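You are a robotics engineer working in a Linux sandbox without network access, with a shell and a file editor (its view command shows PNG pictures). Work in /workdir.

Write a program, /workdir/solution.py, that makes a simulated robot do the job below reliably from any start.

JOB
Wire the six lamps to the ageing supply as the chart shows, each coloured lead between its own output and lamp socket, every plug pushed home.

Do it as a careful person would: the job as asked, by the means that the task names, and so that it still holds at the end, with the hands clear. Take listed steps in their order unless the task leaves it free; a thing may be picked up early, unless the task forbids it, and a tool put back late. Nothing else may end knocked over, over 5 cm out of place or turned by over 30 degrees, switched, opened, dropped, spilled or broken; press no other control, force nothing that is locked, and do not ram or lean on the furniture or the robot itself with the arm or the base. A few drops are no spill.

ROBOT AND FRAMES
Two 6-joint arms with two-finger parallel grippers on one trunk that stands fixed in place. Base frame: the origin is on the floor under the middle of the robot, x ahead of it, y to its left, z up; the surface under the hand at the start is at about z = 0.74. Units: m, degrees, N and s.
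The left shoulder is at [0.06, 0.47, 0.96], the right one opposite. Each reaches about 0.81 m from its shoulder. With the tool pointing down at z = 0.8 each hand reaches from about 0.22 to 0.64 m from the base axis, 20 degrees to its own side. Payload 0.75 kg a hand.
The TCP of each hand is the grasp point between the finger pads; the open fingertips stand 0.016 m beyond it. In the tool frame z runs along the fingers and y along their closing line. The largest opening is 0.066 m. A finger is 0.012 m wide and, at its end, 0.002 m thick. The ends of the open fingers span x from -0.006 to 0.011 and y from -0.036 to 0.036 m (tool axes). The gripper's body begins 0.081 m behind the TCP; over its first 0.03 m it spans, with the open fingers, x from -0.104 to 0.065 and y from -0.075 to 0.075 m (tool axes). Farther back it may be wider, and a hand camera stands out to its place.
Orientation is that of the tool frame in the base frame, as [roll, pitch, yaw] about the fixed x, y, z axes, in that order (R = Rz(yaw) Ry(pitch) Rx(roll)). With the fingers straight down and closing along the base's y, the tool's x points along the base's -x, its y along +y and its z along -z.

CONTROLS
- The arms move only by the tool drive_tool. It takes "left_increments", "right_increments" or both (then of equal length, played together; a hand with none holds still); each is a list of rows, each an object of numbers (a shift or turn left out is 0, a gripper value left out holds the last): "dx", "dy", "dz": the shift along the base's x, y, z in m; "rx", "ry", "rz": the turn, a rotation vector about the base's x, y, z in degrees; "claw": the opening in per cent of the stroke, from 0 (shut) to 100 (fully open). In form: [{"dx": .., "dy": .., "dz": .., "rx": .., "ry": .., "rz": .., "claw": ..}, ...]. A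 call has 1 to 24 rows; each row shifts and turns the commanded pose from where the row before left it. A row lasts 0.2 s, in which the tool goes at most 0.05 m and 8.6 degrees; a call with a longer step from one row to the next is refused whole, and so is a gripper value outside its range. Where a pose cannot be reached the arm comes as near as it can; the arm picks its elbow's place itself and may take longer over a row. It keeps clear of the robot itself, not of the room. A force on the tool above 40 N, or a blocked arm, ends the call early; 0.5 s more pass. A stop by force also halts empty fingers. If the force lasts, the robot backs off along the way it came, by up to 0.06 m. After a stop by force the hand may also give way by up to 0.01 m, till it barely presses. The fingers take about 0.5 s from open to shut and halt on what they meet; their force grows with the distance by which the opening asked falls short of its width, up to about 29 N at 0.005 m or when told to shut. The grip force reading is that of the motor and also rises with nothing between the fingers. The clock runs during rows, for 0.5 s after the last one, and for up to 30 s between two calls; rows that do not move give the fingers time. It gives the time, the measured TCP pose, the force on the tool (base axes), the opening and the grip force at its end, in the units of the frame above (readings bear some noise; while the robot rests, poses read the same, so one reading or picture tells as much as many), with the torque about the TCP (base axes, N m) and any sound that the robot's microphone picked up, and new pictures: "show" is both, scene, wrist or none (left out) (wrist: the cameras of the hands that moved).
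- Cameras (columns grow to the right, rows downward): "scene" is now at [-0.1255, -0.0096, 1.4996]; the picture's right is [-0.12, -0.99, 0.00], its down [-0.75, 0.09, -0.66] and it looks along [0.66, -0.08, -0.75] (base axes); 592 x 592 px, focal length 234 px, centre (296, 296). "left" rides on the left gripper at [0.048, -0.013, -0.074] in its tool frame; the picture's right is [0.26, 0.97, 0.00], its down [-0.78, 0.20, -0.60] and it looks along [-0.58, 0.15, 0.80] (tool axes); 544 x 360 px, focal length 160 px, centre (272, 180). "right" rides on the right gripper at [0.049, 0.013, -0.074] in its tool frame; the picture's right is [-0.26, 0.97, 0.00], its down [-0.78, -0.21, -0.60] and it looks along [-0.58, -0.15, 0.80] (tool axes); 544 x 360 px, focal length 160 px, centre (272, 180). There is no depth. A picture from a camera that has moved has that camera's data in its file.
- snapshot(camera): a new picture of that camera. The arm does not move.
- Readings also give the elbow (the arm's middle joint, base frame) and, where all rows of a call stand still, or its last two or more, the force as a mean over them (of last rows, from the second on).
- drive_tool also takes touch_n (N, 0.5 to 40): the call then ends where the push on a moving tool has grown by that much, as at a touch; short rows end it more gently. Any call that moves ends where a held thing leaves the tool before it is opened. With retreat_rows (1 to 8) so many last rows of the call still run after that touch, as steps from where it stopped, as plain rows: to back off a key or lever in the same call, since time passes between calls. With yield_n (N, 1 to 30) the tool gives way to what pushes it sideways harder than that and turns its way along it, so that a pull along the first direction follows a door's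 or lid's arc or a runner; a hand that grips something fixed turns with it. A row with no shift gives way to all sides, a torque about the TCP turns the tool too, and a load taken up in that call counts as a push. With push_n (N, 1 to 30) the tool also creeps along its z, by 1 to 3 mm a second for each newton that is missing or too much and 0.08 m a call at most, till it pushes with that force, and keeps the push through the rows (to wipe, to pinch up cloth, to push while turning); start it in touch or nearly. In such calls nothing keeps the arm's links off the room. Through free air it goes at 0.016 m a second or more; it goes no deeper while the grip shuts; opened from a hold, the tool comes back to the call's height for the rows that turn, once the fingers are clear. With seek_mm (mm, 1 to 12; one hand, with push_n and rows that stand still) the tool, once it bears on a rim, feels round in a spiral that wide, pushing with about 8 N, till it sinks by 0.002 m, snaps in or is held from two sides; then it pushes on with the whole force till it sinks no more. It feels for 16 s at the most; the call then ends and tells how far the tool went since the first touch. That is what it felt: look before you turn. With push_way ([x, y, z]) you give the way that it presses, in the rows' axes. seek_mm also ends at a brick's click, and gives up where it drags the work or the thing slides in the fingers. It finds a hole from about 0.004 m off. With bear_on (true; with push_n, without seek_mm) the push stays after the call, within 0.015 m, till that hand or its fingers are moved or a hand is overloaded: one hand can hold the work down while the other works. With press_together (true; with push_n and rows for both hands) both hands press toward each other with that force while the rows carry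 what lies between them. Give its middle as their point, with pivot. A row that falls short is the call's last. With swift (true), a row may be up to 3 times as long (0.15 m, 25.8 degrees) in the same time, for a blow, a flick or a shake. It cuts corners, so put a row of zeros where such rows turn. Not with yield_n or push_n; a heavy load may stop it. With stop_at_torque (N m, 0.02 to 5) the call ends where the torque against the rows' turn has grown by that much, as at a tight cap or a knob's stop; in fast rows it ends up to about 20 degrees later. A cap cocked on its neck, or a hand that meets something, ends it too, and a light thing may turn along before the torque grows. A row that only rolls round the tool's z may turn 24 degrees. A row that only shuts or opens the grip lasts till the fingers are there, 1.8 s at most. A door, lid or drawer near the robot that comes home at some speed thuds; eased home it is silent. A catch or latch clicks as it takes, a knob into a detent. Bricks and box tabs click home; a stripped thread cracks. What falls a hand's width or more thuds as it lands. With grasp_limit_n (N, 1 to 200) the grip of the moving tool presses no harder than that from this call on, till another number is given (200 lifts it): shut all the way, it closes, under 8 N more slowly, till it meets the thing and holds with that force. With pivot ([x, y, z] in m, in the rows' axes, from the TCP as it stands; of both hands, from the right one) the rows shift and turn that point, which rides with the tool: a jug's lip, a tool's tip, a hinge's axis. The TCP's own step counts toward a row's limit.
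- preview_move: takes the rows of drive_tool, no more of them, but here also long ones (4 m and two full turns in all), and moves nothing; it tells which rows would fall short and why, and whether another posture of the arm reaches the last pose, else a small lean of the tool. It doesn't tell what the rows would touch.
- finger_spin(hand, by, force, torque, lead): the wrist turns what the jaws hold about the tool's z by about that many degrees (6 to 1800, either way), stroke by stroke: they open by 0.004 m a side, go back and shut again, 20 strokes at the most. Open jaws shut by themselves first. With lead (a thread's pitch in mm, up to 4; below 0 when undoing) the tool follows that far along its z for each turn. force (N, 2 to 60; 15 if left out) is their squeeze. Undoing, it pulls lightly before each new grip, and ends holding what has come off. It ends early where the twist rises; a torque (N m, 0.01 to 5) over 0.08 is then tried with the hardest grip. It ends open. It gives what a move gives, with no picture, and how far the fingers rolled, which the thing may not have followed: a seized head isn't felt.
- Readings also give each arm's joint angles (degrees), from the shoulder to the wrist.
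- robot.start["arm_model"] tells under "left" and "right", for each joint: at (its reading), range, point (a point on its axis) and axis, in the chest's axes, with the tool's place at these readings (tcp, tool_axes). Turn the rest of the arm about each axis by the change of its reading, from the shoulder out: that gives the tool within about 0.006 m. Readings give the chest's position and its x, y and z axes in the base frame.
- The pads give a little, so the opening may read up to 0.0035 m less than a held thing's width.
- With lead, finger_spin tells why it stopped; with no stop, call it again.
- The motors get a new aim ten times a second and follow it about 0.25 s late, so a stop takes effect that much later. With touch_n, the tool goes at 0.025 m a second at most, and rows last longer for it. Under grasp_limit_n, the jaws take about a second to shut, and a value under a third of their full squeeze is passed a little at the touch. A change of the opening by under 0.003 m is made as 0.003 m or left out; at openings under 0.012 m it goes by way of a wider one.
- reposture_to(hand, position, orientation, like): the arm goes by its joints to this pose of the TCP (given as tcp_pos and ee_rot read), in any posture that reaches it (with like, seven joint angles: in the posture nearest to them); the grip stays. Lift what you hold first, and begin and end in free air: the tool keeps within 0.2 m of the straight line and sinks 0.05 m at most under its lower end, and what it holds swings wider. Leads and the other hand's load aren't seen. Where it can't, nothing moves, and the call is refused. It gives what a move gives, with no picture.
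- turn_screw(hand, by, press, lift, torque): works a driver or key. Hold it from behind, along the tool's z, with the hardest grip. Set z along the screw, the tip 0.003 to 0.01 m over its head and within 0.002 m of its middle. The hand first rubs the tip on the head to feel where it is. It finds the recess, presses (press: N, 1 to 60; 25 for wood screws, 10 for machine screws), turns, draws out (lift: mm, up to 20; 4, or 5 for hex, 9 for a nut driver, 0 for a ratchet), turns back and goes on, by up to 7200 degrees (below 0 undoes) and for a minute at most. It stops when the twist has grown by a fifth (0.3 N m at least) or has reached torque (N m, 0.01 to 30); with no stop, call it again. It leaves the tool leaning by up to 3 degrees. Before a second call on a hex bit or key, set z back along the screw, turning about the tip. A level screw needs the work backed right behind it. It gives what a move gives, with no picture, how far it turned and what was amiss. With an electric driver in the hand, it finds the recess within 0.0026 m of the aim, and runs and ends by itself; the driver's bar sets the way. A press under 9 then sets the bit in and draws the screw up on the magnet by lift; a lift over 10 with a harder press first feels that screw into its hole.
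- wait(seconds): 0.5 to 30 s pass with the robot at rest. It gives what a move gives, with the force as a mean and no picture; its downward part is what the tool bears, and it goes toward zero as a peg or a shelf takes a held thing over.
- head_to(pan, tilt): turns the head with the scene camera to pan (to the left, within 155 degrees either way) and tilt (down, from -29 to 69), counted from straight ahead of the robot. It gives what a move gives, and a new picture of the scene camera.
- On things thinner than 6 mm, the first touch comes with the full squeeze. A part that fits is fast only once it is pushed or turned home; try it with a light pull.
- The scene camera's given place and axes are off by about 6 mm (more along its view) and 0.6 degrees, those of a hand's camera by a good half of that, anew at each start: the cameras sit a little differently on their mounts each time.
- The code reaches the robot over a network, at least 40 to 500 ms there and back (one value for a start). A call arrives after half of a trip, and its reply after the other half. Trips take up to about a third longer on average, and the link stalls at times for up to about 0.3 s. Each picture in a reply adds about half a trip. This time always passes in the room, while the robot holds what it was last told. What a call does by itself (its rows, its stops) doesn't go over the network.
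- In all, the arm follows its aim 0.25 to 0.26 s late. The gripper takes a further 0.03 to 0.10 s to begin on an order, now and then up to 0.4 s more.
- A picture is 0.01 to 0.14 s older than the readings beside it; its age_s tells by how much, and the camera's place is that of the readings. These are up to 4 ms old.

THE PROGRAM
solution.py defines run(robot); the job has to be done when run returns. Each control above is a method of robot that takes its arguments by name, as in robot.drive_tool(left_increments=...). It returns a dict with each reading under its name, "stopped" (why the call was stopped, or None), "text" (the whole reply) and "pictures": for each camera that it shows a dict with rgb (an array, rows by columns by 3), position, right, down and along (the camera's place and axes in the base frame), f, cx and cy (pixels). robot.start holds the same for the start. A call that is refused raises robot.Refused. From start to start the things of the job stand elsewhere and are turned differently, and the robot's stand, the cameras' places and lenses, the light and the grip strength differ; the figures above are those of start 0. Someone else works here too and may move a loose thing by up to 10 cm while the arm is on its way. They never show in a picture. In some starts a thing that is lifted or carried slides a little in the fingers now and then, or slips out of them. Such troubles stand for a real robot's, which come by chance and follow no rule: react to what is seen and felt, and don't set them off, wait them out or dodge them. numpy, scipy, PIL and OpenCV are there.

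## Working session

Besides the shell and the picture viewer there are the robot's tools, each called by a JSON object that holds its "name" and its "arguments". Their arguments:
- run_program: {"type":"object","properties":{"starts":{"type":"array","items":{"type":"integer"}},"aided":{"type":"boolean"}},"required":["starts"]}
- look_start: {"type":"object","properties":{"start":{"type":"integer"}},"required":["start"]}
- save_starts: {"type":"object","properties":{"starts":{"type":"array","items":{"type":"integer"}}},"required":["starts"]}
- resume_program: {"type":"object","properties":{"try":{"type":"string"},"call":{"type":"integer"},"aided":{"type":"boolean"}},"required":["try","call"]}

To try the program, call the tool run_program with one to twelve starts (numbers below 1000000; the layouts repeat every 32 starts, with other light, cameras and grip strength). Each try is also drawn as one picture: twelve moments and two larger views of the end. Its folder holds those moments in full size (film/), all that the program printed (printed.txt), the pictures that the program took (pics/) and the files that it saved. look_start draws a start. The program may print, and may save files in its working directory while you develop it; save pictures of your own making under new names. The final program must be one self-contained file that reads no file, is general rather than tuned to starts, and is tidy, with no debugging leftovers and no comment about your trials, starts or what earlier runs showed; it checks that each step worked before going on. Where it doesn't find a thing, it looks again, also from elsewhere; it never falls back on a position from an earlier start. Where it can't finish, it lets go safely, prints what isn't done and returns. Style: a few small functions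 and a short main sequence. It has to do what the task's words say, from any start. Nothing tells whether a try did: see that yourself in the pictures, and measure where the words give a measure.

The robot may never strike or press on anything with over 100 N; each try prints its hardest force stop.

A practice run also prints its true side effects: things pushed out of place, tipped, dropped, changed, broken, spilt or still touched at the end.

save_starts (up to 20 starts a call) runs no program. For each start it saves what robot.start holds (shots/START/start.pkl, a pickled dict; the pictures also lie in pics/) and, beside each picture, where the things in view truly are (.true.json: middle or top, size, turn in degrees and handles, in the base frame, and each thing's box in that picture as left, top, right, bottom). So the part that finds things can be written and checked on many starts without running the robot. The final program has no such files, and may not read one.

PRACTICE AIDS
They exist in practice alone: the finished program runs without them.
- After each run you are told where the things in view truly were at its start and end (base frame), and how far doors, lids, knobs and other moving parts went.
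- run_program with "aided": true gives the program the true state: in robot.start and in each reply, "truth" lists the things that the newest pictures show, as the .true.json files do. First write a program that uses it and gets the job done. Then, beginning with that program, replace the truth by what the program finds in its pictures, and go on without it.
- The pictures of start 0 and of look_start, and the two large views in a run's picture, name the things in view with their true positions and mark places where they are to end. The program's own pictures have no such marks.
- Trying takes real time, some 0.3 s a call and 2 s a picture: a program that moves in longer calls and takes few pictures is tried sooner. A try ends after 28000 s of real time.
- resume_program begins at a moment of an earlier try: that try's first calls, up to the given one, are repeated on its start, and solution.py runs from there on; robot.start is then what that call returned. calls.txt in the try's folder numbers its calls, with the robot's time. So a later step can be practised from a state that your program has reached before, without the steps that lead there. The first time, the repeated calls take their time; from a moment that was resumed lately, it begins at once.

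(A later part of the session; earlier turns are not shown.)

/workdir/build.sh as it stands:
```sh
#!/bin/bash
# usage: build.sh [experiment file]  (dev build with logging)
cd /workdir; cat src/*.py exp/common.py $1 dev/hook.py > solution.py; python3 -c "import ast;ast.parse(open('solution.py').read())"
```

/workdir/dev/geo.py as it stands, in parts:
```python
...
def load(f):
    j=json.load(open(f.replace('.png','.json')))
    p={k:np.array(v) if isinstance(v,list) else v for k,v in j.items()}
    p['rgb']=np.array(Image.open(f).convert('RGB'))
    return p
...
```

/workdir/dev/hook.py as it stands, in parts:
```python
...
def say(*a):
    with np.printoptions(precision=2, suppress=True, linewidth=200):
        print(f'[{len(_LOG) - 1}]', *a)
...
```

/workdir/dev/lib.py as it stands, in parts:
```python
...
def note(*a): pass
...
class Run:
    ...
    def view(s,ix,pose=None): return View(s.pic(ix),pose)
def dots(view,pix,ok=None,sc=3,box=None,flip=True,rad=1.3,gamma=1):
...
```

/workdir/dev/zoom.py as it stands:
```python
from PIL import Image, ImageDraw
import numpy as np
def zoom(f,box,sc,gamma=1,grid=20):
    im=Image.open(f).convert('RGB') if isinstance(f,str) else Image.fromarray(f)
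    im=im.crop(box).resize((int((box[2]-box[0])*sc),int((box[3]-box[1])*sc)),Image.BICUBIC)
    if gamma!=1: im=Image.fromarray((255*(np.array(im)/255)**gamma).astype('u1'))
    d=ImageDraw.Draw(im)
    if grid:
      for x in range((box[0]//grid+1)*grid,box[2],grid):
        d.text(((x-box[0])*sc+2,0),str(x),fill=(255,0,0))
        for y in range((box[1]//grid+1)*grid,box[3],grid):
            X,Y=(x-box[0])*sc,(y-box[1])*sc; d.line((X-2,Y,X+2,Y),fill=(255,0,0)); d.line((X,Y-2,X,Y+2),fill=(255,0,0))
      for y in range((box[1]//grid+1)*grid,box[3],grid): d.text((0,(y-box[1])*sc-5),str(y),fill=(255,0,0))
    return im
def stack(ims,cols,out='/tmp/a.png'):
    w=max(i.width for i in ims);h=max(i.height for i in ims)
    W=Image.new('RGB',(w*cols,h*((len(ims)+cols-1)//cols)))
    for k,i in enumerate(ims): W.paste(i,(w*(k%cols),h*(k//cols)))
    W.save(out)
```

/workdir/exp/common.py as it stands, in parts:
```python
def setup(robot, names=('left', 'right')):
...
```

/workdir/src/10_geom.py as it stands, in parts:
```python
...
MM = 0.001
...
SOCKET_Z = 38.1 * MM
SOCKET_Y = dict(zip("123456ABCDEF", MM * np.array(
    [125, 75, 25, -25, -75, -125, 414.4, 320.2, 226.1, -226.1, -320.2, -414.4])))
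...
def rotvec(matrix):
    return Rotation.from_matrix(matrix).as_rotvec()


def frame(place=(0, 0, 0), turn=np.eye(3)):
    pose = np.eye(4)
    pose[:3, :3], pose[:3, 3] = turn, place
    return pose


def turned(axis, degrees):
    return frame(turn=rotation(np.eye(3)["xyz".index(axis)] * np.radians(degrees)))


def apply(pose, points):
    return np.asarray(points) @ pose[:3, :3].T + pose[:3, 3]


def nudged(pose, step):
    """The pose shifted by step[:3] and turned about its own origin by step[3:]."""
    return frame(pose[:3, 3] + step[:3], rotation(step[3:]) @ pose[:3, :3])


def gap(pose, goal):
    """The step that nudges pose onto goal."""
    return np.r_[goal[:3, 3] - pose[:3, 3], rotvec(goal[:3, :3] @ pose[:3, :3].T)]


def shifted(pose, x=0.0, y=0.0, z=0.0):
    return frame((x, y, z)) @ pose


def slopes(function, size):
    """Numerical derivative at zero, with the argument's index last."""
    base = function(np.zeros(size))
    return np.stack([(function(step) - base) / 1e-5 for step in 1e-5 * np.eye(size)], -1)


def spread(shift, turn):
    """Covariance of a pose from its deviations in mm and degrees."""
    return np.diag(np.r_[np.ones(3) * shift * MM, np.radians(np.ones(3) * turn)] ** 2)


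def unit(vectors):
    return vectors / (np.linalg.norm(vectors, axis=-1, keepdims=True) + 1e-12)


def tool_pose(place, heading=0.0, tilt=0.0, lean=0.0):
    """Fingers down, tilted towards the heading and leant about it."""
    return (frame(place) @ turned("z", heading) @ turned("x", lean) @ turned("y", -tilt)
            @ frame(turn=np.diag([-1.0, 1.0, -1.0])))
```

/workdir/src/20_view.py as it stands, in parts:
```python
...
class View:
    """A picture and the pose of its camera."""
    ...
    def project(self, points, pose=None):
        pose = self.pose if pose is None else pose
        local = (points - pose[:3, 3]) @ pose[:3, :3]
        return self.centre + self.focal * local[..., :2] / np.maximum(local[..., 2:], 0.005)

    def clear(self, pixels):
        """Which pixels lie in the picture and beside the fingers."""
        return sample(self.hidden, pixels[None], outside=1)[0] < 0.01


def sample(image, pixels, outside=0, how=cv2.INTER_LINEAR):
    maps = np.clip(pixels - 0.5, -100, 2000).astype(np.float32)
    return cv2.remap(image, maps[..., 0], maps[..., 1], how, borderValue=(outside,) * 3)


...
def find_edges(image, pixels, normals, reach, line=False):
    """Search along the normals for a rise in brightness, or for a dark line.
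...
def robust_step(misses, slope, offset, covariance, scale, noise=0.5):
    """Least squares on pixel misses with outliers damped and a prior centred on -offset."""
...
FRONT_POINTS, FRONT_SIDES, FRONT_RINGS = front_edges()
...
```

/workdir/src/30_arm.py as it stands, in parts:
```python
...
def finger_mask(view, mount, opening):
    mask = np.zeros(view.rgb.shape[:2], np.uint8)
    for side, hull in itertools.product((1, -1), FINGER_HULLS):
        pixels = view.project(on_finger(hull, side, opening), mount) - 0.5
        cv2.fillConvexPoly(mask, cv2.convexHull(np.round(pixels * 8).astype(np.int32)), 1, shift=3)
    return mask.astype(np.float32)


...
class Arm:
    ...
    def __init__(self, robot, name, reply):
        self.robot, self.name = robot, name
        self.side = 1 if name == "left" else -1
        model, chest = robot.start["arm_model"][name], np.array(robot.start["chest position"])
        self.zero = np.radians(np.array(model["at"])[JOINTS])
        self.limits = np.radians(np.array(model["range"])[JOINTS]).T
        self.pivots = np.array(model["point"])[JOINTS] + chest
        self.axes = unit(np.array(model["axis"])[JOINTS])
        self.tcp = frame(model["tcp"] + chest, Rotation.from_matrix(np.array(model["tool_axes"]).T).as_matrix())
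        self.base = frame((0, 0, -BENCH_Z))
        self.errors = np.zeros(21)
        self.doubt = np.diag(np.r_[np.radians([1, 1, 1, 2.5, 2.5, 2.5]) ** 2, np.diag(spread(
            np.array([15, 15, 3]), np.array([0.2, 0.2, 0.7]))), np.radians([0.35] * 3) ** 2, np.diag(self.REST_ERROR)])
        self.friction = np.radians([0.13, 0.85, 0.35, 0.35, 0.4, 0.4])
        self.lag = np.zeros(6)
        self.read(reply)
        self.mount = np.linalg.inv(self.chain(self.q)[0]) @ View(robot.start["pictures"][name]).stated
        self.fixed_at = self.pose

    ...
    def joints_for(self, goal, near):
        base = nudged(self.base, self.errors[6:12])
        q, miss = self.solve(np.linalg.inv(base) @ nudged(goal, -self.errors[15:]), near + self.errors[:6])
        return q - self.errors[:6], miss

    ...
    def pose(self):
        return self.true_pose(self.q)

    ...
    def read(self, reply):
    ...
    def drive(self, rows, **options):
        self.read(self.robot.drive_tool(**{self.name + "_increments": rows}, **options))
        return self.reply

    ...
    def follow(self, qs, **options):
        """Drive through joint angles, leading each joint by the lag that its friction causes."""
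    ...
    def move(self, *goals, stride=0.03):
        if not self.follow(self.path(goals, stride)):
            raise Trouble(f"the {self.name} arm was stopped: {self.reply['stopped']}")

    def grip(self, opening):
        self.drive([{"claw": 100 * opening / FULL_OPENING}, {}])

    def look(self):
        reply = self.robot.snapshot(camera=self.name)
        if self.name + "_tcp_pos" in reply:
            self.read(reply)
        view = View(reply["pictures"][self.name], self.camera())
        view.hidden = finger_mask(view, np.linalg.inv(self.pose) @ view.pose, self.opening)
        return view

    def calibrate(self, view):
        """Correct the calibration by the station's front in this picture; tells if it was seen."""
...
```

```bash
cd /workdir && cat > src/25_plug.py <<'EOF'

# ---------------------------------------------------------------- plugs

HUES = {"red": 0, "orange": 23.5, "yellow": 48, "green": 136, "blue": -147, "white": None}
PIN = 10 * MM
LYING_Z = 6.5 * MM
PLUG_PARTS = [  # body and cone; the pin starts at the origin and runs along x
    MM * np.array([(x, u * a, v * b) for x, half, cut in ((0, 4.65, 1.2), (-1.75, 6.4, 2), (-25.4, 6.4, 2), (-27.2, 4.65, 1.2))
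                   for u in (1, -1) for v in (1, -1) for a, b in ((half, half - cut), (half - cut, half))]),
    MM * np.array([(x, r * np.cos(a), r * np.sin(a)) for x, r in ((-27.2, 4.9), (-37.1, 3))
                   for a in (np.arange(8) + 0.5) * np.pi / 4])]
PLUG_PROBES = np.array(  # along the plug, across the line of sight (mm), weight
    [(x, y, 1 / 9) for x in (-5, -13, -21) for y in (-3.5, 0, 3.5)] + [(x, 0, 0.1) for x in (-32, -41, -48)] +
    [(x, y, -1 / 10) for x in (-5, -13, -21) for y in (-12, 12)] + [(-43, y, -0.15) for y in (-8, 8)] +
    [(x, y, -0.15) for x, y in ((11, -4), (11, 4), (16, 0), (21, 0))])


def colourness(view, colour, strict=False):
    """How strongly each pixel has a lead's colour: about 1 on a plug and 0 on the bench."""
    x, y = np.meshgrid(np.arange(-0.29, 0, 0.005), np.arange(-0.55, 0.55, 0.005))
    bench = sample(view.rgb, view.project(np.stack([x, y, 0 * x], -1))).reshape(-1, 3)
    bench = bench[bench.min(1) > 60]
    rgb = view.rgb / (np.median(bench, 0) if len(bench) > 20 else 130)
    red, green, blue = np.moveaxis(rgb, -1, 0)
    chroma = red - (green + blue) / 2 + 0.866j * (green - blue)
    if HUES[colour] is None:
        amount = (rgb.mean(-1) - 1.05) / 0.6 - np.abs(chroma)
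    else:
        chroma = chroma * np.exp(-1j * np.radians(HUES[colour])) / (0.7 if colour == "green" else 1)
        width = np.radians(13 if 0 <= HUES[colour] < 60 else 30)
        amount = chroma.real * (np.exp(-(np.angle(chroma) / width) ** 4) if strict else 1)
    return (np.clip(amount, 0, 1) if strict else amount).astype(np.float32)


def lying(x, y, heading):
    return frame((x, y, LYING_Z)) @ turned("z", heading)


def heading_of(plug):
    return np.degrees(np.arctan2(plug[1, 0], plug[0, 0]))


def middle_of(plug):
    return apply(plug, (-13 * MM, 0, 0))


def search_plugs(view, colour, count=4):
    """Likely poses of plugs that lie on the bench, each with a score, the best first."""
    amount = colourness(view, colour, strict=True) * (1 - view.hidden)
    x, y = np.meshgrid(np.arange(-0.36, -0.006, 2 * MM), np.arange(-0.66, 0.66, 2 * MM))
    places = np.stack([x, y, 0 * x + LYING_Z], -1)
    thick = cv2.blur(sample(amount, view.project(places)), (5, 5))
    places = places[thick > max(0.3, np.sort(thick.ravel())[-3000])]
    if not len(places):
        return []
    scores, headings = [], np.arange(-180, 180, 7.5)
    for heading in headings:
        axis = turned("z", heading)[:3, 0]
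        across = unit(np.cross(places - view.pose[:3, 3], axis))
        probes = places[:, None] + MM * ((PLUG_PROBES[:, :1] + 13) * axis + PLUG_PROBES[:, 1:2] * across[:, None])
        scores.append(sample(amount, view.project(probes)) @ PLUG_PROBES[:, 2])
    best, headings = np.max(scores, 0), headings[np.argmax(scores, 0)]
    found = []
    while len(found) < count and best.max() > 0.3:
        k = best.argmax()
        found.append((best[k], lying(*places[k, :2], headings[k]) @ frame((13 * MM, 0, 0))))
        best[np.linalg.norm(places - places[k], axis=1) < 14 * MM] = 0
    return found


def plug_outline(view, plug):
    """Points on a plug's outline, in its own frame, and the inward normals in the picture."""
    corners = [view.project(apply(plug, part)).astype(np.float32) for part in PLUG_PARTS]
    hulls = [cv2.convexHull(pixels, returnPoints=False)[:, 0] for pixels in corners]
    points, normals = [np.zeros((0, 3))], [np.zeros((0, 2))]
    for k, (part, pixels, hull) in enumerate(zip(PLUG_PARTS, corners, hulls)):
        other = corners[1 - k][hulls[1 - k]]
        for a, b in zip(hull, np.roll(hull, -1)):
            edge = pixels[b] - pixels[a]
            normal = unit(edge[::-1] * [1, -1])
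            count = min(round(np.linalg.norm(edge) / 1.5), 40)
            for t in (np.arange(count) + 0.5) / max(count, 1):
                if cv2.pointPolygonTest(other, (pixels[a] + t * edge).tolist(), True) < -1.5:
                    points.append([part[a] + t * (part[b] - part[a])])
                    normals.append([normal * np.sign(normal @ (pixels.mean(0) - pixels[a]))])
    return np.vstack(points), np.vstack(normals)


def fit_plug(view, colour, plug, covariance, reaches=(4, 3, 2, 1.5)):
    """Refine a plug's pose on its outline; the covariance is in the plug's own axes.

    Returns the pose and the share of the visible outline that was found."""
    amount, start = 100 * colourness(view, colour), plug
    for reach in reaches:
        points, normals = plug_outline(view, plug)
        pixels = view.project(apply(plug, points))
        shows = view.clear(pixels - 2 * normals) & view.clear(pixels) if len(points) else np.zeros(0, bool)
        if shows.sum() < 15:
            return plug, 0.0
        found, rises = find_edges(amount, pixels, normals, reach)
        seen = shows & (rises > 8)

        def misses(step):
            return ((view.project(apply(plug @ nudged(np.eye(4), step), points)) - found) * normals).sum(1)

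        step, _ = robust_step(misses(np.zeros(6))[seen], slopes(misses, 6)[seen],
                              gap(np.eye(4), np.linalg.inv(start) @ plug), covariance, reach / 2.5)
        plug = plug @ nudged(np.eye(4), step)
    share = (seen & (np.abs(misses(np.zeros(6))) < 0.8)).sum() / shows.sum()
    note("fit", dict(colour=colour, pose=view.pose, plug=plug, start=start, share=share, hidden=view.hidden > 0))  #DEV
    return plug, share
EOF
cd dev && cat > t5.py <<'EOF'
from lib import *
import json,time
ST=pickle.load(open('stations.pkl','rb'))
for n in range(32):
    st=pickle.load(open(f'/workdir/shots/{n}/start.pkl','rb'))
    v=View(st['pictures']['scene'],ST[n][1]); S=np.linalg.inv(v.pose@np.linalg.inv(v.stated))
    T=json.load(open(f'/workdir/shots/{n}/pics/000_scene.true.json'))['things']
    line=''; t0=time.time()
    for col in HUES:
        P=[apply(np.linalg.inv(ST[n][0]),t['centre']) for t in T if t['name']==col+' plug']
        F=search_plugs(v,col)
        line+=' |'+col[0]
        for s,p in F[:3]:
            d=min([np.linalg.norm(middle_of(p)[:2]-q[:2]) for q in P]+[9])
            line+=f" {s:.2f}({heading_of(p):.0f}){'*' if d<0.02 else ''}"
    print(n,line)
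print(time.time()-t0)
EOF
python3 t5.py
```

```text
0  |r 1.00(82)* 0.99(75)* 0.74(-82)* |o 0.93(-82) 0.92(-82) 0.72(82) |y 1.04(60)* 0.96(60)* 0.88(-128)* |g 0.87(-98) 0.83(-98) 0.62(98) |b 0.81(105)* 0.78(105)* 0.63(-98)* |w 1.22(-98)* 1.17(-105)* 0.96(-112)
1  |r 1.03(98)* 0.98(98)* 0.73(-98)* |o 0.98(-112) 0.97(-120) 0.77(53) |y 1.01(90)* 1.00(90)* 0.82(-105)* |g 0.91(-90)* 0.88(-90)* 0.62(75)* |b 0.89(98)* 0.88(98)* 0.64(-98) |w 1.24(-90)* 1.20(-90)* 0.92(75)*
2  |r 1.08(105) 1.06(105) 0.86(-75) |o 0.96(-105) 0.91(-105) 0.70(90) |y 1.11(82) 1.06(75) 0.80(-90) |g 0.92(-120)* 0.87(-120) 0.64(82) |b 1.01(82) 1.00(82) 0.78(-112) |w 1.21(-90) 1.17(-90) 0.94(82)
3  |r 1.12(128)* 1.10(128)* 0.83(-68) |o 1.06(-68) 1.05(-68) 0.87(128) |y 1.09(105)* 1.08(105)* 0.83(-60) |g 1.00(-105)* 0.92(-105)* 0.73(98) |b 1.00(75)* 0.98(75)* 0.78(-98) |w 1.22(-82)* 1.15(-82)* 0.90(90)
4  |r 1.02(98) 0.96(98) 0.79(-68) |o 1.01(-68) 0.96(-68) 0.73(98) |y 0.98(112) 0.90(105) 0.71(-90) |g 0.78(-112)* 0.78(-112)* 0.59(90)* |b 0.92(98) 0.83(98) 0.67(-98) |w 1.21(-98)* 1.17(-105)* 0.89(75)*
5  |r 1.11(90) 1.04(98) 0.87(-105) |o 1.12(-90) 1.03(-90) 0.84(75) |y 1.12(68) 1.07(68) 0.85(-120) |g 1.05(-90)* 1.04(-90) 0.82(105) |b 0.95(82) 0.86(98) 0.80(-105) |w 1.29(-60)* 1.28(-53) 0.97(90)
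6  |r 1.08(98) 1.05(98) 0.82(-98) |o 0.95(-82) 0.79(-82) 0.72(75) |y 0.96(120) 0.93(128) 0.73(-75) |g 1.06(-60) 1.00(-60)* 0.86(135)* |b 0.90(120) 0.88(120) 0.64(-45) |w 1.22(-112) 1.18(-112) 0.88(53)
7  |r 1.08(120)* 1.08(120)* 0.83(-45)* |o 1.08(-105) 1.00(-105) 0.76(90) |y 1.06(68)* 1.06(60)* 0.87(-128)* |g 0.95(-105)* 0.92(-112)* 0.71(90) |b 1.02(98)* 0.95(98)* 0.71(-60)* |w 1.28(-68)* 1.27(-68)* 0.96(-75)
8  |r 1.13(128) 1.09(128) 0.88(-38) |o 1.06(-90) 1.04(-82) 0.89(105) |y 1.09(60)* 1.05(53) 0.88(-128) |g 0.99(-112) 0.96(-112) 0.69(82) |b 1.01(75) 0.98(75) 0.80(-120)* |w 1.23(-112) 1.23(-112) 0.92(60)
9  |r 1.02(90)* 1.01(90)* 0.73(-105) |o 0.90(-120) 0.90(-120) 0.74(53) |y 0.91(105) 0.75(112) 0.74(-68) |g 0.81(-105)* 0.74(-105)* 0.57(90)* |b 0.89(120) 0.83(120) 0.61(-75) |w 1.20(-105)* 1.16(-98)* 0.92(75)
10  |r 1.08(75)* 1.06(75)* 0.79(-120) |o 0.96(-112) 0.95(-112) 0.73(45) |y 1.08(98)* 1.04(98)* 0.89(-98) |g 0.99(-105)* 0.94(-105)* 0.74(90)* |b 0.96(105)* 0.95(98)* 0.69(-98) |w 1.27(-90)* 1.26(-90)* 0.96(98)*
11  |r 1.00(75)* 0.98(82)* 0.74(-120)* |o 0.76(-68) 0.74(-75) 0.61(128) |y 0.78(105)* 0.66(112)* 0.56(-98)* |g 1.00(-98)* 0.94(-98)* 0.73(98) |b 0.95(68)* 0.93(68)* 0.73(-128)* |w 1.02(-68)* 1.02(-68)* 0.77(128)
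12  |r 1.09(112)* 1.09(112)* 0.81(-82)* |o 1.00(-90) 0.86(-90) 0.78(75) |y 0.97(68)* 0.93(68)* 0.75(-128) |g 1.09(-68)* 1.05(-68)* 0.80(128) |b 0.98(105)* 0.89(105)* 0.75(-90)* |w 1.26(-98)* 1.23(-98)* 0.97(-98)*
13  |r 1.06(120)* 1.03(120)* 0.80(-45)* |o 0.97(-90) 0.95(-90) 0.75(105) |y 0.95(98)* 0.86(105)* 0.73(7)* |g 0.90(-105)* 0.85(-105)* 0.69(82) |b 1.05(68)* 1.02(68)* 0.82(-128)* |w 1.18(-105)* 1.11(-98)* 0.89(68)
14  |r 1.12(90)* 0.85(-105)* 0.67(90)* |o 1.02(-120) 0.94(-120) 0.69(75) |y 1.12(75)* 1.11(68)* 0.83(-120)* |g 1.09(-75)* 1.08(-75)* 0.82(120) |b 1.02(60)* 0.97(60)* 0.79(-128)* |w 1.26(-112)* 1.21(-112)* 0.95(53)
15  |r 1.06(90)* 0.99(98)* 0.85(-75) |o 0.98(-68) 0.94(-68) 0.72(98) |y 1.07(68)* 1.02(68)* 0.82(-128)* |g 1.00(-112)* 0.98(-112)* 0.73(82)* |b 0.95(75)* 0.93(75)* 0.68(-120) |w 1.26(-75)* 1.25(-75)* 0.99(-68)*
16  |r 1.02(90)* 1.01(90)* 0.77(-105) |o 0.80(-98) 0.69(-105) 0.64(60) |y 0.98(82)* 0.92(82)* 0.75(-112) |g 0.96(-75)* 0.95(-75)* 0.72(90)* |b 0.90(105)* 0.89(105)* 0.64(-90) |w 1.07(-105)* 1.05(-105)* 0.85(68)*
17  |r 0.97(105)* 0.85(105)* 0.74(-98)* |o 0.86(-53) 0.83(-45) 0.72(135) |y 0.99(90)* 0.81(90)* 0.79(-105)* |g 0.87(-75)* 0.79(-75)* 0.66(120) |b 0.90(90)* 0.87(98)* 0.69(-105)* |w 1.23(-82)* 1.21(-75)* 0.90(120)*
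18  |r 1.10(68)* 1.06(68)* 0.80(-128) |o 0.98(-98) 0.87(-98) 0.81(98) |y 1.00(105)* 0.97(105)* 0.77(-82) |g 1.02(-98)* 0.97(-98)* 0.70(98)* |b 0.94(98)* 0.94(98) 0.71(-98) |w 1.25(-82) 1.24(-82)* 0.93(82)*
19  |r 1.01(98)* 0.99(90)* 0.78(-105)* |o 0.91(-68) 0.91(-75) 0.75(128) |y 0.97(120)* 0.96(128)* 0.77(-60)* |g 0.94(-75)* 0.88(-75)* 0.74(120) |b 0.86(120)* 0.79(120)* 0.60(-45)* |w 1.25(-68)* 1.23(-68)* 0.95(128)
20  |r 1.00(82)* 0.93(75) 0.74(-120) |o 0.93(-105) 0.89(-98) 0.82(75) |y 0.96(120) 0.96(112) 0.86(-68) |g 0.93(-112)* 0.85(-120)* 0.69(82) |b 0.83(128) 0.78(128) 0.61(-38) |w 1.24(-90)* 1.22(-90)* 0.91(75)
21  |r 1.18(90) 1.13(90) 0.87(-112)* |o 1.00(-105) 0.98(-105) 0.73(60) |y 1.07(120) 1.06(112) 0.83(-82)* |g 1.11(-75) 1.09(-75) 0.86(120) |b 1.03(120) 0.97(120) 0.75(-82)* |w 1.21(-98) 1.15(-90) 0.93(105)
22  |r 1.08(75)* 1.00(75)* 0.87(-82)* |o 1.00(-98) 0.91(-112) 0.84(90) |y 1.10(90)* 1.05(98)* 0.87(-98)* |g 1.04(-75)* 1.01(-75)* 0.75(112)* |b 0.95(105)* 0.94(105)* 0.70(-90) |w 1.25(-105)* 1.23(-112)* 0.94(60)*
23  |r 1.02(98)* 0.85(112)* 0.79(-98) |o 1.03(-112) 0.96(-105) 0.83(82) |y 1.02(120)* 0.87(82)* 0.73(-112) |g 1.00(-90)* 0.96(-90)* 0.73(105) |b 0.93(75)* 0.93(75)* 0.72(-120)* |w 1.28(-90)* 1.22(-75)* 0.93(120)*
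24  |r 1.11(98)* 1.07(90)* 0.95(-98)* |o 1.07(-82) 1.06(-82) 0.86(120) |y 1.17(53)* 1.13(53)* 0.90(-135)* |g 1.00(-105)* 0.94(-105)* 0.69(90) |b 1.05(75)* 1.02(90)* 0.79(-112)* |w 1.26(-75)* 1.24(-75) 0.95(-75)*
25  |r 1.02(82)* 0.87(82)* 0.80(-112)* |o 1.06(-60) 1.04(-60) 0.80(135) |y 1.05(105)* 1.00(105)* 0.83(-90) |g 1.12(-60)* 1.10(-60)* 0.88(135)* |b 1.04(75)* 1.00(75)* 0.77(-112)* |w 1.28(-90)* 1.23(-82)* 0.94(-90)*
26  |r 0.98(90)* 0.97(90)* 0.74(-112)* |o 0.93(-75) 0.87(-75) 0.73(120) |y 0.98(90)* 0.93(90)* 0.76(-75) |g 0.88(-128)* 0.82(-120)* 0.62(45) |b 0.90(68)* 0.87(68)* 0.67(-98)* |w 1.25(-98)* 1.23(-98)* 0.90(68)
27  |r 1.06(112)* 1.00(120)* 0.77(-82) |o 1.07(-90) 1.02(-90) 0.75(112) |y 1.09(68)* 1.08(68)* 0.84(-128)* |g 1.01(-98)* 0.94(-98)* 0.81(98)* |b 0.96(120)* 0.71(-53) 0.62(112)* |w 1.24(-75)* 1.20(-82)* 0.92(-68)*
28  |r 1.20(82)* 1.14(82)* 0.84(-112)* |o 1.14(-75) 1.05(-75) 0.85(98) |y 1.14(98)* 1.12(98)* 0.89(-98)* |g 1.08(-75)* 0.98(-75)* 0.84(120) |b 1.02(105)* 0.99(112)* 0.77(-90)* |w 1.25(-82)* 1.25(-82)* 0.95(82)
29  |r 1.10(112) 1.09(120) 0.85(-82) |o 1.08(-75)* 1.05(-75) 0.82(90) |y 1.08(75) 1.04(68) 0.85(-128) |g 1.00(-82) 0.79(105)* 0.58(-82) |b 1.02(68) 1.02(68) 0.78(-128) |w 1.27(-68) 1.23(-68)* 0.94(-60)
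30  |r 1.05(98)* 1.02(98)* 0.79(-60) |o 0.97(-90) 0.94(-90) 0.78(75) |y 1.01(105)* 1.00(105)* 0.80(-60) |g 1.00(-68)* 0.92(-68)* 0.78(128)* |b 0.91(90)* 0.89(90)* 0.69(-105)* |w 1.21(-105)* 1.19(-105)* 0.92(-98)*
31  |r 1.05(105)* 1.04(105) 0.84(-90) |o 1.04(-53) 0.99(-53) 0.92(135) |y 1.07(120) 1.03(120) 0.86(-60) |g 1.05(-68)* 0.97(-68)* 0.78(120) |b 0.95(98)* 0.90(98)* 0.70(-98) |w 1.30(-53)* 1.27(-53) 0.95(142)*
0.5559921264648438
```

```bash
cd /workdir && python3 - <<'EOF'
s=open('src/25_plug.py').read()
s=s.replace("""        found.append((best[k], lying(*places[k, :2], headings[k]) @ frame((13 * MM, 0, 0))))
        best[np.linalg.norm(places - places[k], axis=1) < 14 * MM] = 0
""","""        plug = lying(*places[k, :2], headings[k]) @ frame((13 * MM, 0, 0))
        found.append((best[k], plug))
        along, beside, _ = apply(np.linalg.inv(plug), places).T
        best[(np.abs(along + 20 * MM) < 30 * MM) & (np.abs(beside) < 11 * MM)] = 0
""")
open('src/25_plug.py','w').write(s)
s=open('src/30_arm.py').read()
s=s.replace("np.radians([0.13, 0.85, 0.35, 0.35, 0.4, 0.4])","np.radians([0.11, 0.62, 0.34, 0.26, 0.28, 0.25])")
s=s.replace("""    def grip(self, opening):""","""    def settle(self, goal, within=0.6 * MM, tries=6):
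        \"\"\"Creep onto a nearby pose; tells whether the hand got there.\"\"\"
        for attempt in range(tries + 1):
            miss = gap(self.pose, goal)
            if np.linalg.norm(miss[:3]) < within and np.linalg.norm(miss[3:]) < np.radians(1.2):
                return True
            if attempt < tries:
                step = self.joints_for(goal, self.q)[0] - self.q
                self.follow([self.q, self.q + step * (np.abs(step) > np.radians([0.03, 0.03, 0.05, 0.1, 0.1, 0.2]))])
                say('settle', gap(self.pose, goal) * np.r_[1000, 1000, 1000, 57.3, 57.3, 57.3])  #DEV
        return False

    def grip(self, opening):""")
open('src/30_arm.py','w').write(s)
EOF
cat >> exp/common.py <<'EOF'

def hold_pose(tilt=25): return tool_pose((-18.5 * MM, 0, 13 * MM), 0, tilt)
def state(a, tag=''):
    r = a.reply; n = a.name
    say(tag, 'F', np.array(r[n + '_contact_force']), 'T', np.array(r[n + '_wrist_torque']), 'w', r[n + '_grip_width'], 'ff', r[n + '_finger_force'], 'stop', r['stopped'], 'snd', r.get('sound'))
def pm(p): return np.r_[p[:3, 3] * 1000, np.degrees(rotvec(p[:3, :3]))]
ON_BENCH = spread(np.array([5, 5, 1.5]), np.array([5, 3, 10]))
def locate(a, col, guess):
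    v = a.look(); a.calibrate(v)
    c = [(s - 5 * np.linalg.norm(middle_of(p) - middle_of(guess)), p) for s, p in search_plugs(v, col)]
    p, share = fit_plug(v, col, max(c, key=lambda c: c[0])[1], ON_BENCH)
    say('plug', pm(p), share)
    return p
def flat(p):
    return frame(p[:3, 3]) @ turned('z', heading_of(p))
def pick(a, col, guess, tilt=25):
    a.move(shifted(flat(guess) @ hold_pose(tilt), z=0.10), shifted(flat(guess) @ hold_pose(tilt), z=0.05))
    a.grip(28 * MM)
    p = locate(a, col, guess)
    g = flat(p) @ hold_pose(tilt)
    a.move(shifted(g, z=0.018)); a.settle(shifted(g, z=0.016), 1.5 * MM)
    p = locate(a, col, p)
    g = flat(p) @ hold_pose(tilt)
    a.move(shifted(g, z=0.003), stride=0.006); a.settle(g, 0.8 * MM); state(a, 'down')
    p = locate(a, col, p)
    a.grip(0); state(a, 'shut')
    held = np.linalg.inv(a.pose) @ p
    v = a.look()
    a.move(shifted(a.pose, z=0.04)); state(a, 'lifted')
    return in_hand(a, col, np.linalg.inv(hold_pose(tilt)))
def in_hand(a, col, held):
    v = a.look(); a.calibrate(v)
    p, share = fit_plug(v, col, a.pose @ held, spread(np.array([2, 0.5, 1.5]), np.array([2, 5, 1.5])))
    held = np.linalg.inv(a.pose) @ p
    say('held', pm(hold_pose() @ held), share)
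    return held
def seat(name, x=0.0, lean=0.0): return frame((x, SOCKET_Y[name], SOCKET_Z)) @ turned('x', lean)
EOF
cat > exp/e2.py <<'EOF'

def run(robot):
    arms, scene, station, r = setup(robot, ['left'])
    a = arms['left']; col = 'yellow'; name = 'B'
    guess = min([p for s, p in search_plugs(scene, col)[:2]], key=lambda p: p[0, 3])
    held = pick(a, col, guess)
    a.move(shifted(seat(name, -0.08), z=0.02) @ np.linalg.inv(held))
    held = in_hand(a, col, held)
    a.move(seat(name, -0.03) @ np.linalg.inv(held))
    held = in_hand(a, col, held)
    a.move(seat(name, -0.016) @ np.linalg.inv(held), stride=0.005); a.settle(seat(name, -0.014) @ np.linalg.inv(held))
    held = in_hand(a, col, held)
    a.settle(seat(name, -0.012) @ np.linalg.inv(held))
    for k in range(12):
        g = seat(name, min((a.pose @ held)[0, 3] + 0.002, 0.004)) @ np.linalg.inv(held)
        a.follow([a.q, a.joints_for(g, a.q)[0]])
        state(a, pm(np.linalg.inv(seat(name)) @ a.pose @ held))
        if k in (3, 7): a.look()
    say(a.reply['text'], list(a.reply))
    held = in_hand(a, col, held)
    a.grip(24 * MM); state(a)
    a.move(shifted(a.pose, x=-0.01, z=0.03))
    a.look()
    robot.snapshot(camera='scene')
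EOF
./build.sh exp/e2.py
```

```text
(no output)
```

{"name": "run_program", "arguments": {"starts": [0], "aided": true}}

```text
start 0: the program ran to its end; ended at 74 s after 60 calls; force stops 0; side effects: none; picture: runs/008_start0/film.png
truly, at the start (base frame, m): red lead middle [0.268, -0.199, 0.743]; red plug middle [0.288, -0.057, 0.746], turned -13.0 degrees; red plug middle [0.33, -0.083, 0.746], turned -44.0 degrees; yellow lead middle [0.34, 0.19, 0.743]; yellow plug middle [0.385, 0.321, 0.746], turned -155.0 degrees; yellow plug middle [0.429, 0.297, 0.746], turned 76.0 degrees; green lead middle [0.342, -0.32, 0.743]; green plug middle [0.292, -0.447, 0.746], turned -101.0 degrees; green plug middle [0.34, -0.46, 0.746], turned 36.0 degrees; blue lead middle [0.438, 0.298, 0.743]; blue plug middle [0.381, 0.424, 0.746], turned -21.0 degrees; blue plug middle [0.429, 0.437, 0.746], turned -138.0 degrees; white lead middle [0.483, -0.359, 0.743]; white plug middle [0.417, -0.481, 0.746], turned -128.0 degrees; white plug middle [0.464, -0.496, 0.746], turned -86.0 degrees; orange lead middle [0.41, 0.059, 0.743]
truly, at the end (base frame, m): red lead middle [0.268, -0.199, 0.743]; red plug middle [0.288, -0.057, 0.746], turned -13.0 degrees; red plug middle [0.33, -0.083, 0.746], turned -44.0 degrees; yellow lead middle [0.378, 0.235, 0.75]; yellow plug middle [0.529, 0.27, 0.779], turned -12.0 degrees; yellow plug middle [0.435, 0.3, 0.746], turned -107.0 degrees; green lead middle [0.342, -0.32, 0.743]; green plug middle [0.292, -0.447, 0.746], turned -101.0 degrees; green plug middle [0.34, -0.46, 0.746], turned 36.0 degrees; blue lead middle [0.439, 0.298, 0.743]; blue plug middle [0.381, 0.424, 0.746], turned -20.0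 degrees; blue plug middle [0.429, 0.437, 0.746], turned -138.0 degrees; white lead middle [0.483, -0.359, 0.743]; white plug middle [0.417, -0.481, 0.746], turned -128.0 degrees; white plug middle [0.464, -0.496, 0.746], turned -86.0 degrees; orange lead middle [0.41, 0.059, 0.743]
0.0119 ff 28.7 stop None snd None
[47] [-8.   -0.88 -0.37 -0.    0.29 -0.13] F [-18.    7.2   9.8] T [-0.08 -0.31 -0.03] w 0.0119 ff 28.3 stop None snd None
[48] [-7.15 -0.57 -1.59  0.22  0.21 -0.22] F [-18.3   5.5  10. ] T [0.07 0.15 0.21] w 0.0119 ff 28.8 stop None snd None
[49] [-6.08 -0.49 -1.06  0.14  0.29 -0.12] F [-13.8   4.7   0.1] T [0.21 0.18 0.07] w 0.0119 ff 29.2 stop None snd None
[50] [-5.75 -0.54 -1.02  0.1   0.28 -0.16] F [-13.4   2.5  -2.2] T [0.19 0.27 0.04] w 0.0119 ff 28.7 stop None snd None
[52] [-5.02 -0.55 -1.46  0.05 -0.01  0.38] F [-18.2   5.3   9.4] T [0.11 0.33 0.24] w 0.0119 ff 29.2 stop None snd None
[53] [-5.03 -0.49 -1.42 -0.06  0.53 -0.43] F [-15.7   4.1  -0.1] T [-0.08 -0.23 -0.03] w 0.0119 ff 29.0 stop None snd None
[54] [-4.94 -0.71 -0.85 -0.11  0.34  0.32] F [-17.7   5.8  -2.6] T [-0.3   0.18  0.11] w 0.0119 ff 29.0 stop None snd None
[55] [-2.16 -0.55 -1.17  0.43 -0.37 -0.44] F [-22.4   7.5   7.9] T [-0.06  0.17  0.16] w 0.0119 ff 28.6 stop None snd None
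[55] clock: 69.6
left_tcp_pos: [0.519, 0.2706, 0.7912]
left_ee_rot: [-178.3, 24.8, 179.5]
left_contact_force: [-22.4, 7.5, 7.9]
left_wrist_torque: [-0.06, 0.17, 0.16]
left_grip_width: 0.0119
left_finger_force: 28.6
left_joint angles: [27.2, 31.8, 0.0, 102.9, -23.4, 23.8, 45.9]
left_elbow: [0.2461, 0.3751, 1.1841]
right_tcp_pos: [0.3592, -0.4982, 1.0033]
right_ee_rot: [179.5, 0.6, 179.8]
right_contact_force: [1.7, 0.6, 0.6]
right_wrist_torque: [0.02, 0.02, 0.0]
right_grip_width: 0.066
right_finger_force: 0.1
right_joint angles: [-5.8, -10.2, 0.0, 112.3, 0.6, 77.4, -5.8]
right_elbow: [0.0648, -0.471, 1.2659]
left joints allow a turn about the tool's z of: [220.0, -130.0]
chest position: [-0.0003, 0.0001, 0.9601]
chest axes: [[1.0, 0.0, 0.0004], [0.0, 1.0, 0.0], [-0.0004, 0.0, 1.0]]
head pan, tilt: [0.0, 50.0] ['stopped', 'text', 'clock', 'left_tcp_pos', 'left_ee_rot', 'left_contact_force', 'left_wrist_torque', 'left_grip_width', 'left_finger_force', 'left_joint angles', 'left_elbow', 'right_tcp_pos', 'right_ee_rot', 'right_contact_force', 'right_wrist_torque', 'right_grip_width', 'right_finger_force', 'right_joint angles', 'right_elbow', "left joints allow a turn about the tool's z of", 'chest position', 'chest axes', 'head pan, tilt', 'truth', 'pictures']
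[56] cal left 16 97 83 True [-0.32  0.01  0.2 ] [ 0.03 -0.01  0.  ]
[56] held [-0.44 -1.17  2.17  1.07 -4.29 -0.49] 0.8409090909090909
[57]  F [-10.6   4.    3.5] T [-0.04  0.07  0.1 ] w 0.024 ff 0.5 stop None snd None
```

```bash
cd /workdir && sed -n 8,50p runs/008_start0/printed.txt | cut -c1-200; ls runs/008_start0/pics/*.png | xargs -n1 basename | tr '\n' ' '; cat > dev/show.py <<'EOF'
"""show.py RUN cols scale [first last] : hand pictures with the plug fits drawn"""
from lib import *
from PIL import ImageDraw
R=Run(sys.argv[1]); cols=int(sys.argv[2]); sc=float(sys.argv[3]); lo,hi=int(sys.argv[4]),int(sys.argv[5])
box=[int(b) for b in sys.argv[6].split(',')] if len(sys.argv)>6 else (0,0,544,360)
ims=[]
for ix,call in sorted(R.call.items(),key=lambda t:t[1]):
    if not lo<=call<=hi or ix[0]=='scene': continue
    v=R.view(ix); px=[np.zeros((0,2))]; ok=[np.zeros(0,bool)]; txt=f'{call} {ix}'
    for kind,i,d in R.notes:
        if i!=ix: continue
        if kind=='fit':
            v.pose=d['pose']; p=v.project(apply(d['plug'],np.r_[plug_outline(v,d['plug'])[0],[[PIN,0,0]]])); px.append(p); ok.append(np.ones(len(p),bool)); txt+=f" {d['colour']} {d['share']:.2f}"
        if kind=='calibrate':
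            p=v.project(FRONT_POINTS[d['shows']],d['pose']); px.append(p); ok.append(d['found'][d['shows']])
    im=dots(v,np.vstack(px),np.concatenate(ok),sc=sc,box=box,rad=0.4*sc**.7); ImageDraw.Draw(im).text((3,3),txt,fill=(255,255,0)); ims.append(im)
stack(ims,cols); print(len(ims))
EOF
cd dev && python3 show.py 8 4 2.2 14 60 172,70,372,270
```

```text
[16] cal left 6 45 39 True [ 0.33 -0.6   0.22] [-0.15 -0.1  -0.07]
[16] plug [-151.63  379.22    5.88   -0.33    0.48   60.78] 0.9620253164556962
[18] settle [-0.65 -0.28 -0.46  0.21  0.32 -0.08]
[19] cal left 7 25 17 False [ 0.17 -0.14  0.1 ] [ 0.01 -0.01 -0.01]
[19] plug [-152.22  378.68    5.79    2.83    2.2    61.15] 0.9431818181818182
[21] settle [ 0.4  -0.92  0.7   0.05 -0.23 -0.2 ]
[22] settle [-1.16  1.91 -0.19  0.03  0.33  0.02]
[23] settle [ 0.54 -0.4   0.41 -0.05 -0.35  0.17]
[23] down F [ 4.9 -4.5 -6.5] T [-0.06 -0.07 -0.13] w 0.0281 ff 0.1 stop None snd None
[24] cal left 8 10 4 False [ 0.04 -0.02  0.19] [ 0.   -0.01  0.  ]
[24] plug [-151.88  380.18    4.33    2.73    8.77   60.74] 0.725
[25] shut F [ 6.1 -4.6 -0.8] T [ 0.28  0.05 -0.02] w 0.0119 ff 29.6 stop None snd None
[27] lifted F [-0.2 -0.3 -7.8] T [-0.21 -0.15 -0.15] w 0.0119 ff 28.8 stop None snd None
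[28] cal left 10 47 30 True [0.28 0.08 0.02] [ 0.01 -0.03  0.01]
[28] held [ 1.35 -0.94 -0.38  1.51 -0.42 -0.63] 0.8947368421052632
[30] cal left 11 74 73 True [0.56 0.04 0.54] [-0.07 -0.08  0.07]
[30] held [ 1.82 -1.14 -0.58  2.22 -0.88 -1.08] 0.8717948717948718
[32] cal left 12 73 62 True [ 0.61 -0.36  0.35] [ 0.02 -0.03 -0.03]
[32] held [ 1.38 -1.07 -0.1   1.71 -1.46 -0.99] 0.875
[34] settle [ 0.12  0.02 -0.5   0.17  0.02 -0.16]
[35] cal left 13 80 72 True [-0.02  0.32  0.18] [ 0.04 -0.02 -0.01]
[35] held [ 0.25 -0.97  0.71  1.09 -1.05 -0.51] 0.8780487804878049
[36] settle [-0.18 -0.99 -0.11 -0.29 -0.27 -0.09]
[37] settle [-1.34  0.55 -0.72  0.08  0.27  0.28]
[38] settle [ 0.45 -0.33  0.76  0.05  0.03  0.25]
[39] settle [ 0.77 -1.12 -0.23 -0.42 -0.1  -0.17]
[40] settle [-1.52  0.66 -0.91  0.53  0.38 -0.22]
[41] settle [ 1.23 -1.11  1.6  -0.26 -0.46 -0.08]
[42] [-11.32  -0.17  -0.62   0.01  -0.09  -0.32] F [ 1.1 -1.8 -5.6] T [0.18 0.18 0.12] w 0.0119 ff 29.1 stop None snd None
[43] [-10.63  -0.45   0.64  -0.11   0.21  -0.18] F [-7.4  3.6  2.3] T [-0.08 -0.21 -0.11] w 0.0119 ff 28.4 stop None snd None
[44] [-9.13 -0.64  0.39 -0.05 -0.02  0.37] F [-9.9  4.2  4.4] T [0.05 0.16 0.14] w 0.0119 ff 28.8 stop None snd None
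[45] [-8.62 -0.84  0.09 -0.06 -0.08  0.37] F [-14.2   6.   10.7] T [0.15 0.17 0.27] w 0.0119 ff 28.7 stop None snd None
[47] [-8.   -0.88 -0.37 -0.    0.29 -0.13] F [-18.    7.2   9.8] T [-0.08 -0.31 -0.03] w 0.0119 ff 28.3 stop None snd None
[48] [-7.15 -0.57 -1.59  0.22  0.21 -0.22] F [-18.3   5.5  10. ] T [0.07 0.15 0.21] w 0.0119 ff 28.8 stop None snd None
[49] [-6.08 -0.49 -1.06  0.14  0.29 -0.12] F [-13.8   4.7   0.1] T [0.21 0.18 0.07] w 0.0119 ff 29.2 stop None snd None
[50] [-5.75 -0.54 -1.02  0.1   0.28 -0.16] F [-13.4   2.5  -2.2] T [0.19 0.27 0.04] w 0.0119 ff 28.7 stop None snd None
[52] [-5.02 -0.55 -1.46  0.05 -0.01  0.38] F [-18.2   5.3   9.4] T [0.11 0.33 0.24] w 0.0119 ff 29.2 stop None snd None
[53] [-5.03 -0.49 -1.42 -0.06  0.53 -0.43] F [-15.7   4.1  -0.1] T [-0.08 -0.23 -0.03] w 0.0119 ff 29.0 stop None snd None
[54] [-4.94 -0.71 -0.85 -0.11  0.34  0.32] F [-17.7   5.8  -2.6] T [-0.3   0.18  0.11] w 0.0119 ff 29.0 stop None snd None
[55] [-2.16 -0.55 -1.17  0.43 -0.37 -0.44] F [-22.4   7.5   7.9] T [-0.06  0.17  0.16] w 0.0119 ff 28.6 stop None snd None
[55] clock: 69.6
left_tcp_pos: [0.519, 0.2706, 0.7912]
left_ee_rot: [-178.3, 24.8, 179.5]
000_left.png 000_right.png 000_scene.png 004_scene.png 006_left.png 007_left.png 010_left.png 013_left.png 015_left.png 020_left.png 024_left.png 030_left.png 032_left.png 035_left.png 037_left.png 040_left.png 043_left.png 056_left.png 062_left.png 068_left.png 071_left.png 072_scene.png 12
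```

View /tmp/a.png

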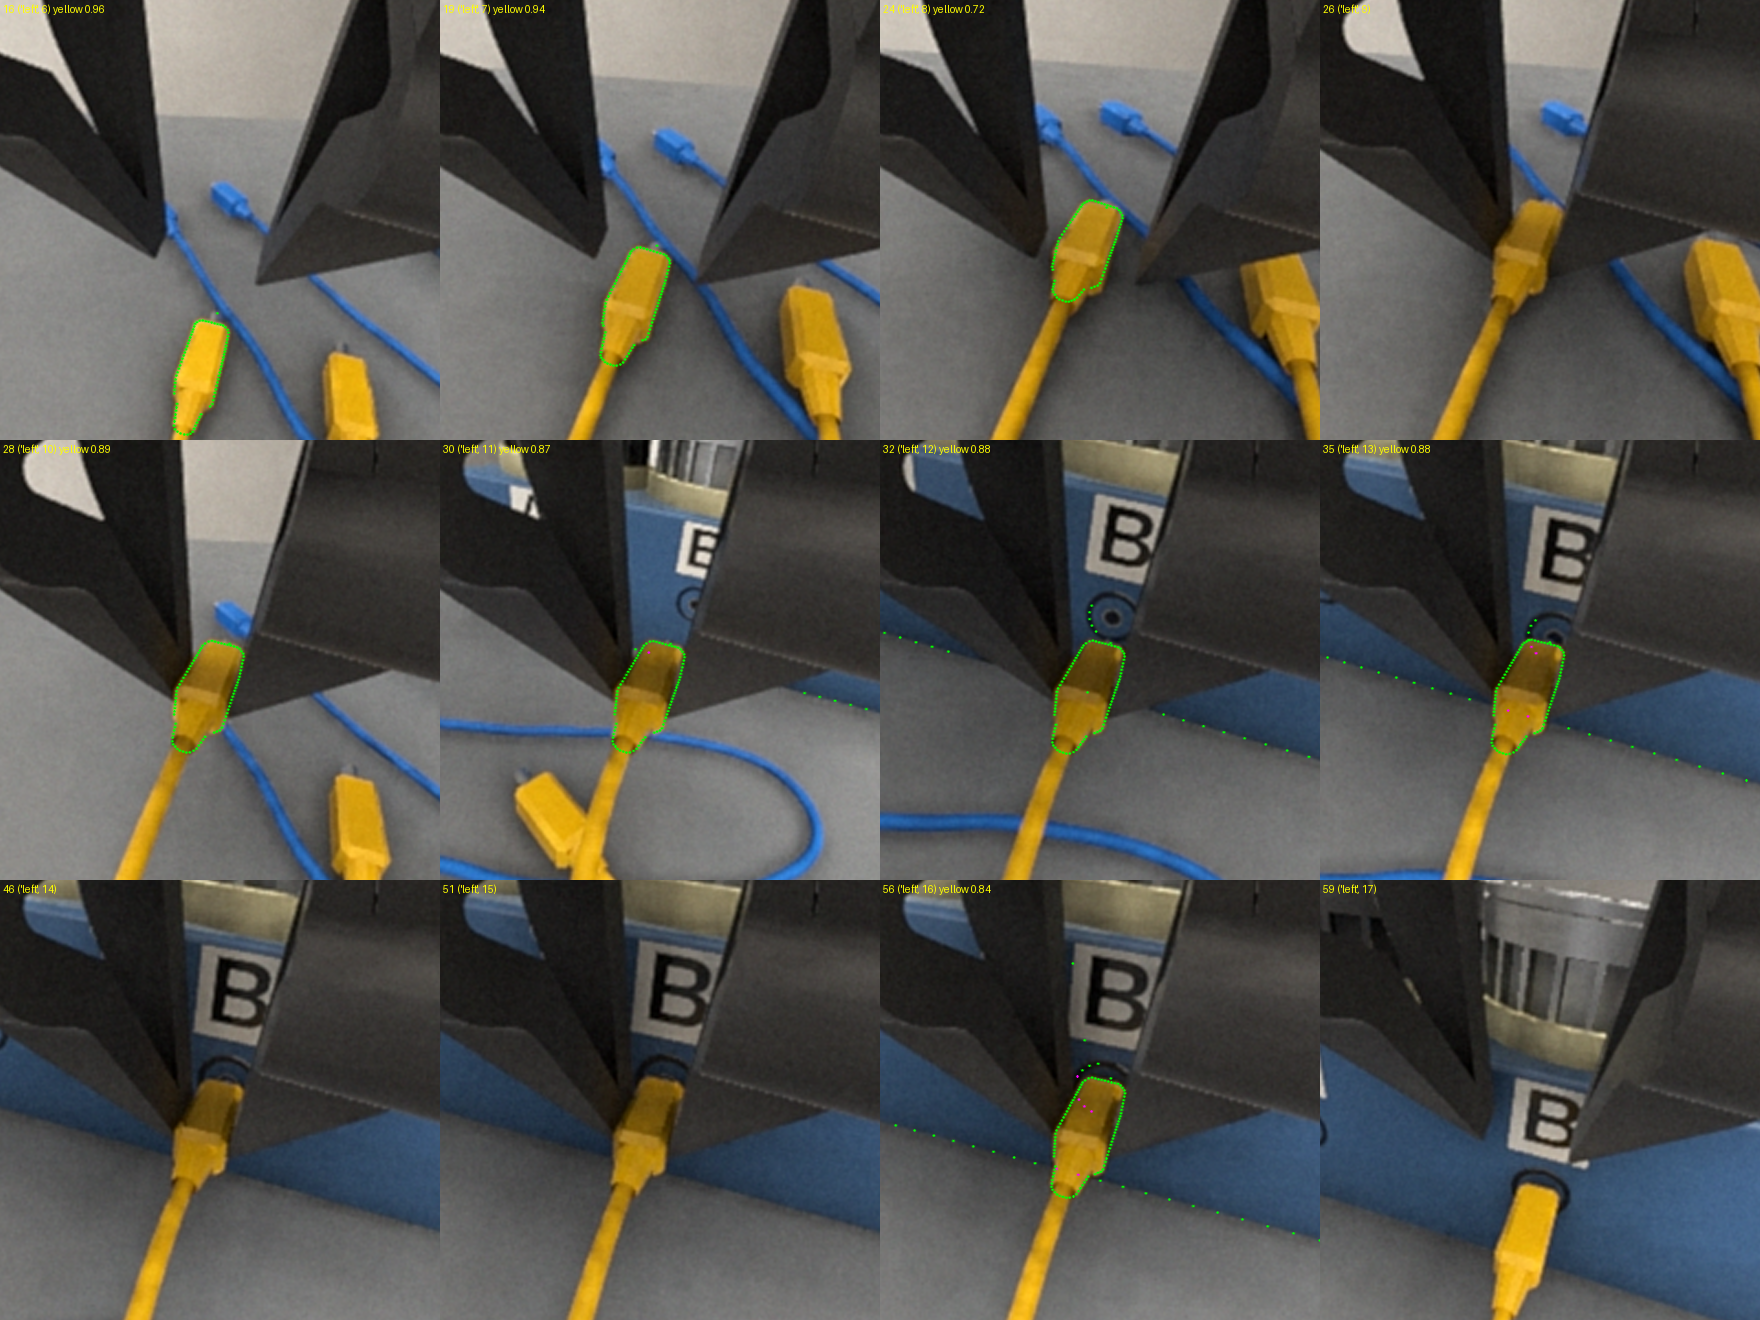

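```bash
cd /workdir/dev && cat > t6.py <<'EOF'
from lib import *
ims=[]
for run,ixs in ((8,[('left',12),('left',7)]),(7,[('right',4),('left',4)])):
  R=Run(run)
  for kind,ix,d in R.notes:
    if kind=='calibrate' and ix in ixs:
        v=R.view(ix,d['pose']); m=finger_mask(v,np.linalg.inv(d['tool'])@d['expected'],d['opening'])
        e=np.argwhere((m>0)&(cv2.erode(m,np.ones((3,3)))==0))[:,::-1]+.5
        ims.append(dots(v,e,sc=1.7,rad=.6,gamma=.6))
stack(ims,2)
EOF
python3 t6.py; cd ..; cat > exp/e3.py <<'EOF'

def run(robot):
    arms, scene, station, r = setup(robot, ['left'])
    a = arms['left']; col = 'yellow'; name = 'B'
    guess = min([p for s, p in search_plugs(scene, col)[:2]], key=lambda p: p[0, 3])
    held = pick(a, col, guess)
    a.move(shifted(seat(name, -0.08), z=0.02) @ np.linalg.inv(held))
    held = in_hand(a, col, held)
    keys = set(a.reply)
    def rel(): return pm(np.linalg.inv(seat(name)) @ a.pose @ held)
    for dy, dz in ((0, 0), (2, 0), (0, 2), (-2, 0), (0, -2), (3, 0), (0, 3), (-3, 0), (0, -3)):
        say('=====', dy, dz)
        S = lambda x: shifted(seat(name, x), y=dy * MM, z=dz * MM) @ np.linalg.inv(held)
        a.move(S(-0.028))
        held = in_hand(a, col, held)
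        a.move(S(-0.016), stride=0.005); a.settle(S(-0.013), 0.9 * MM)
        for k in range(3):
            g = S(min((a.pose @ held)[0, 3] + 0.003, 0.004))
            a.follow([a.q, a.joints_for(g, a.q)[0]])
            state(a, rel())
        for f in (12, 22):
            a.drive([{}] * 8, push_n=f, push_way=[1, 0, 0]); state(a, rel())
            say({k: a.reply[k] for k in set(a.reply) - keys})
        say(a.reply['text'][:200].split('clock')[0], [t['centre'] for t in a.reply['truth'] if t['name'] == 'yellow plug'])
        held = in_hand(a, col, held); say(rel(), [t['centre'] for t in a.reply['truth'] if t['name'] == 'yellow plug'] if 'truth' in a.reply else '')
        for k in range(8):
            a.drive([{'dx': -0.005}]); state(a, rel())
            if rel()[0] < -12: break
EOF
./build.sh exp/e3.py
```

```text
(no output)
```

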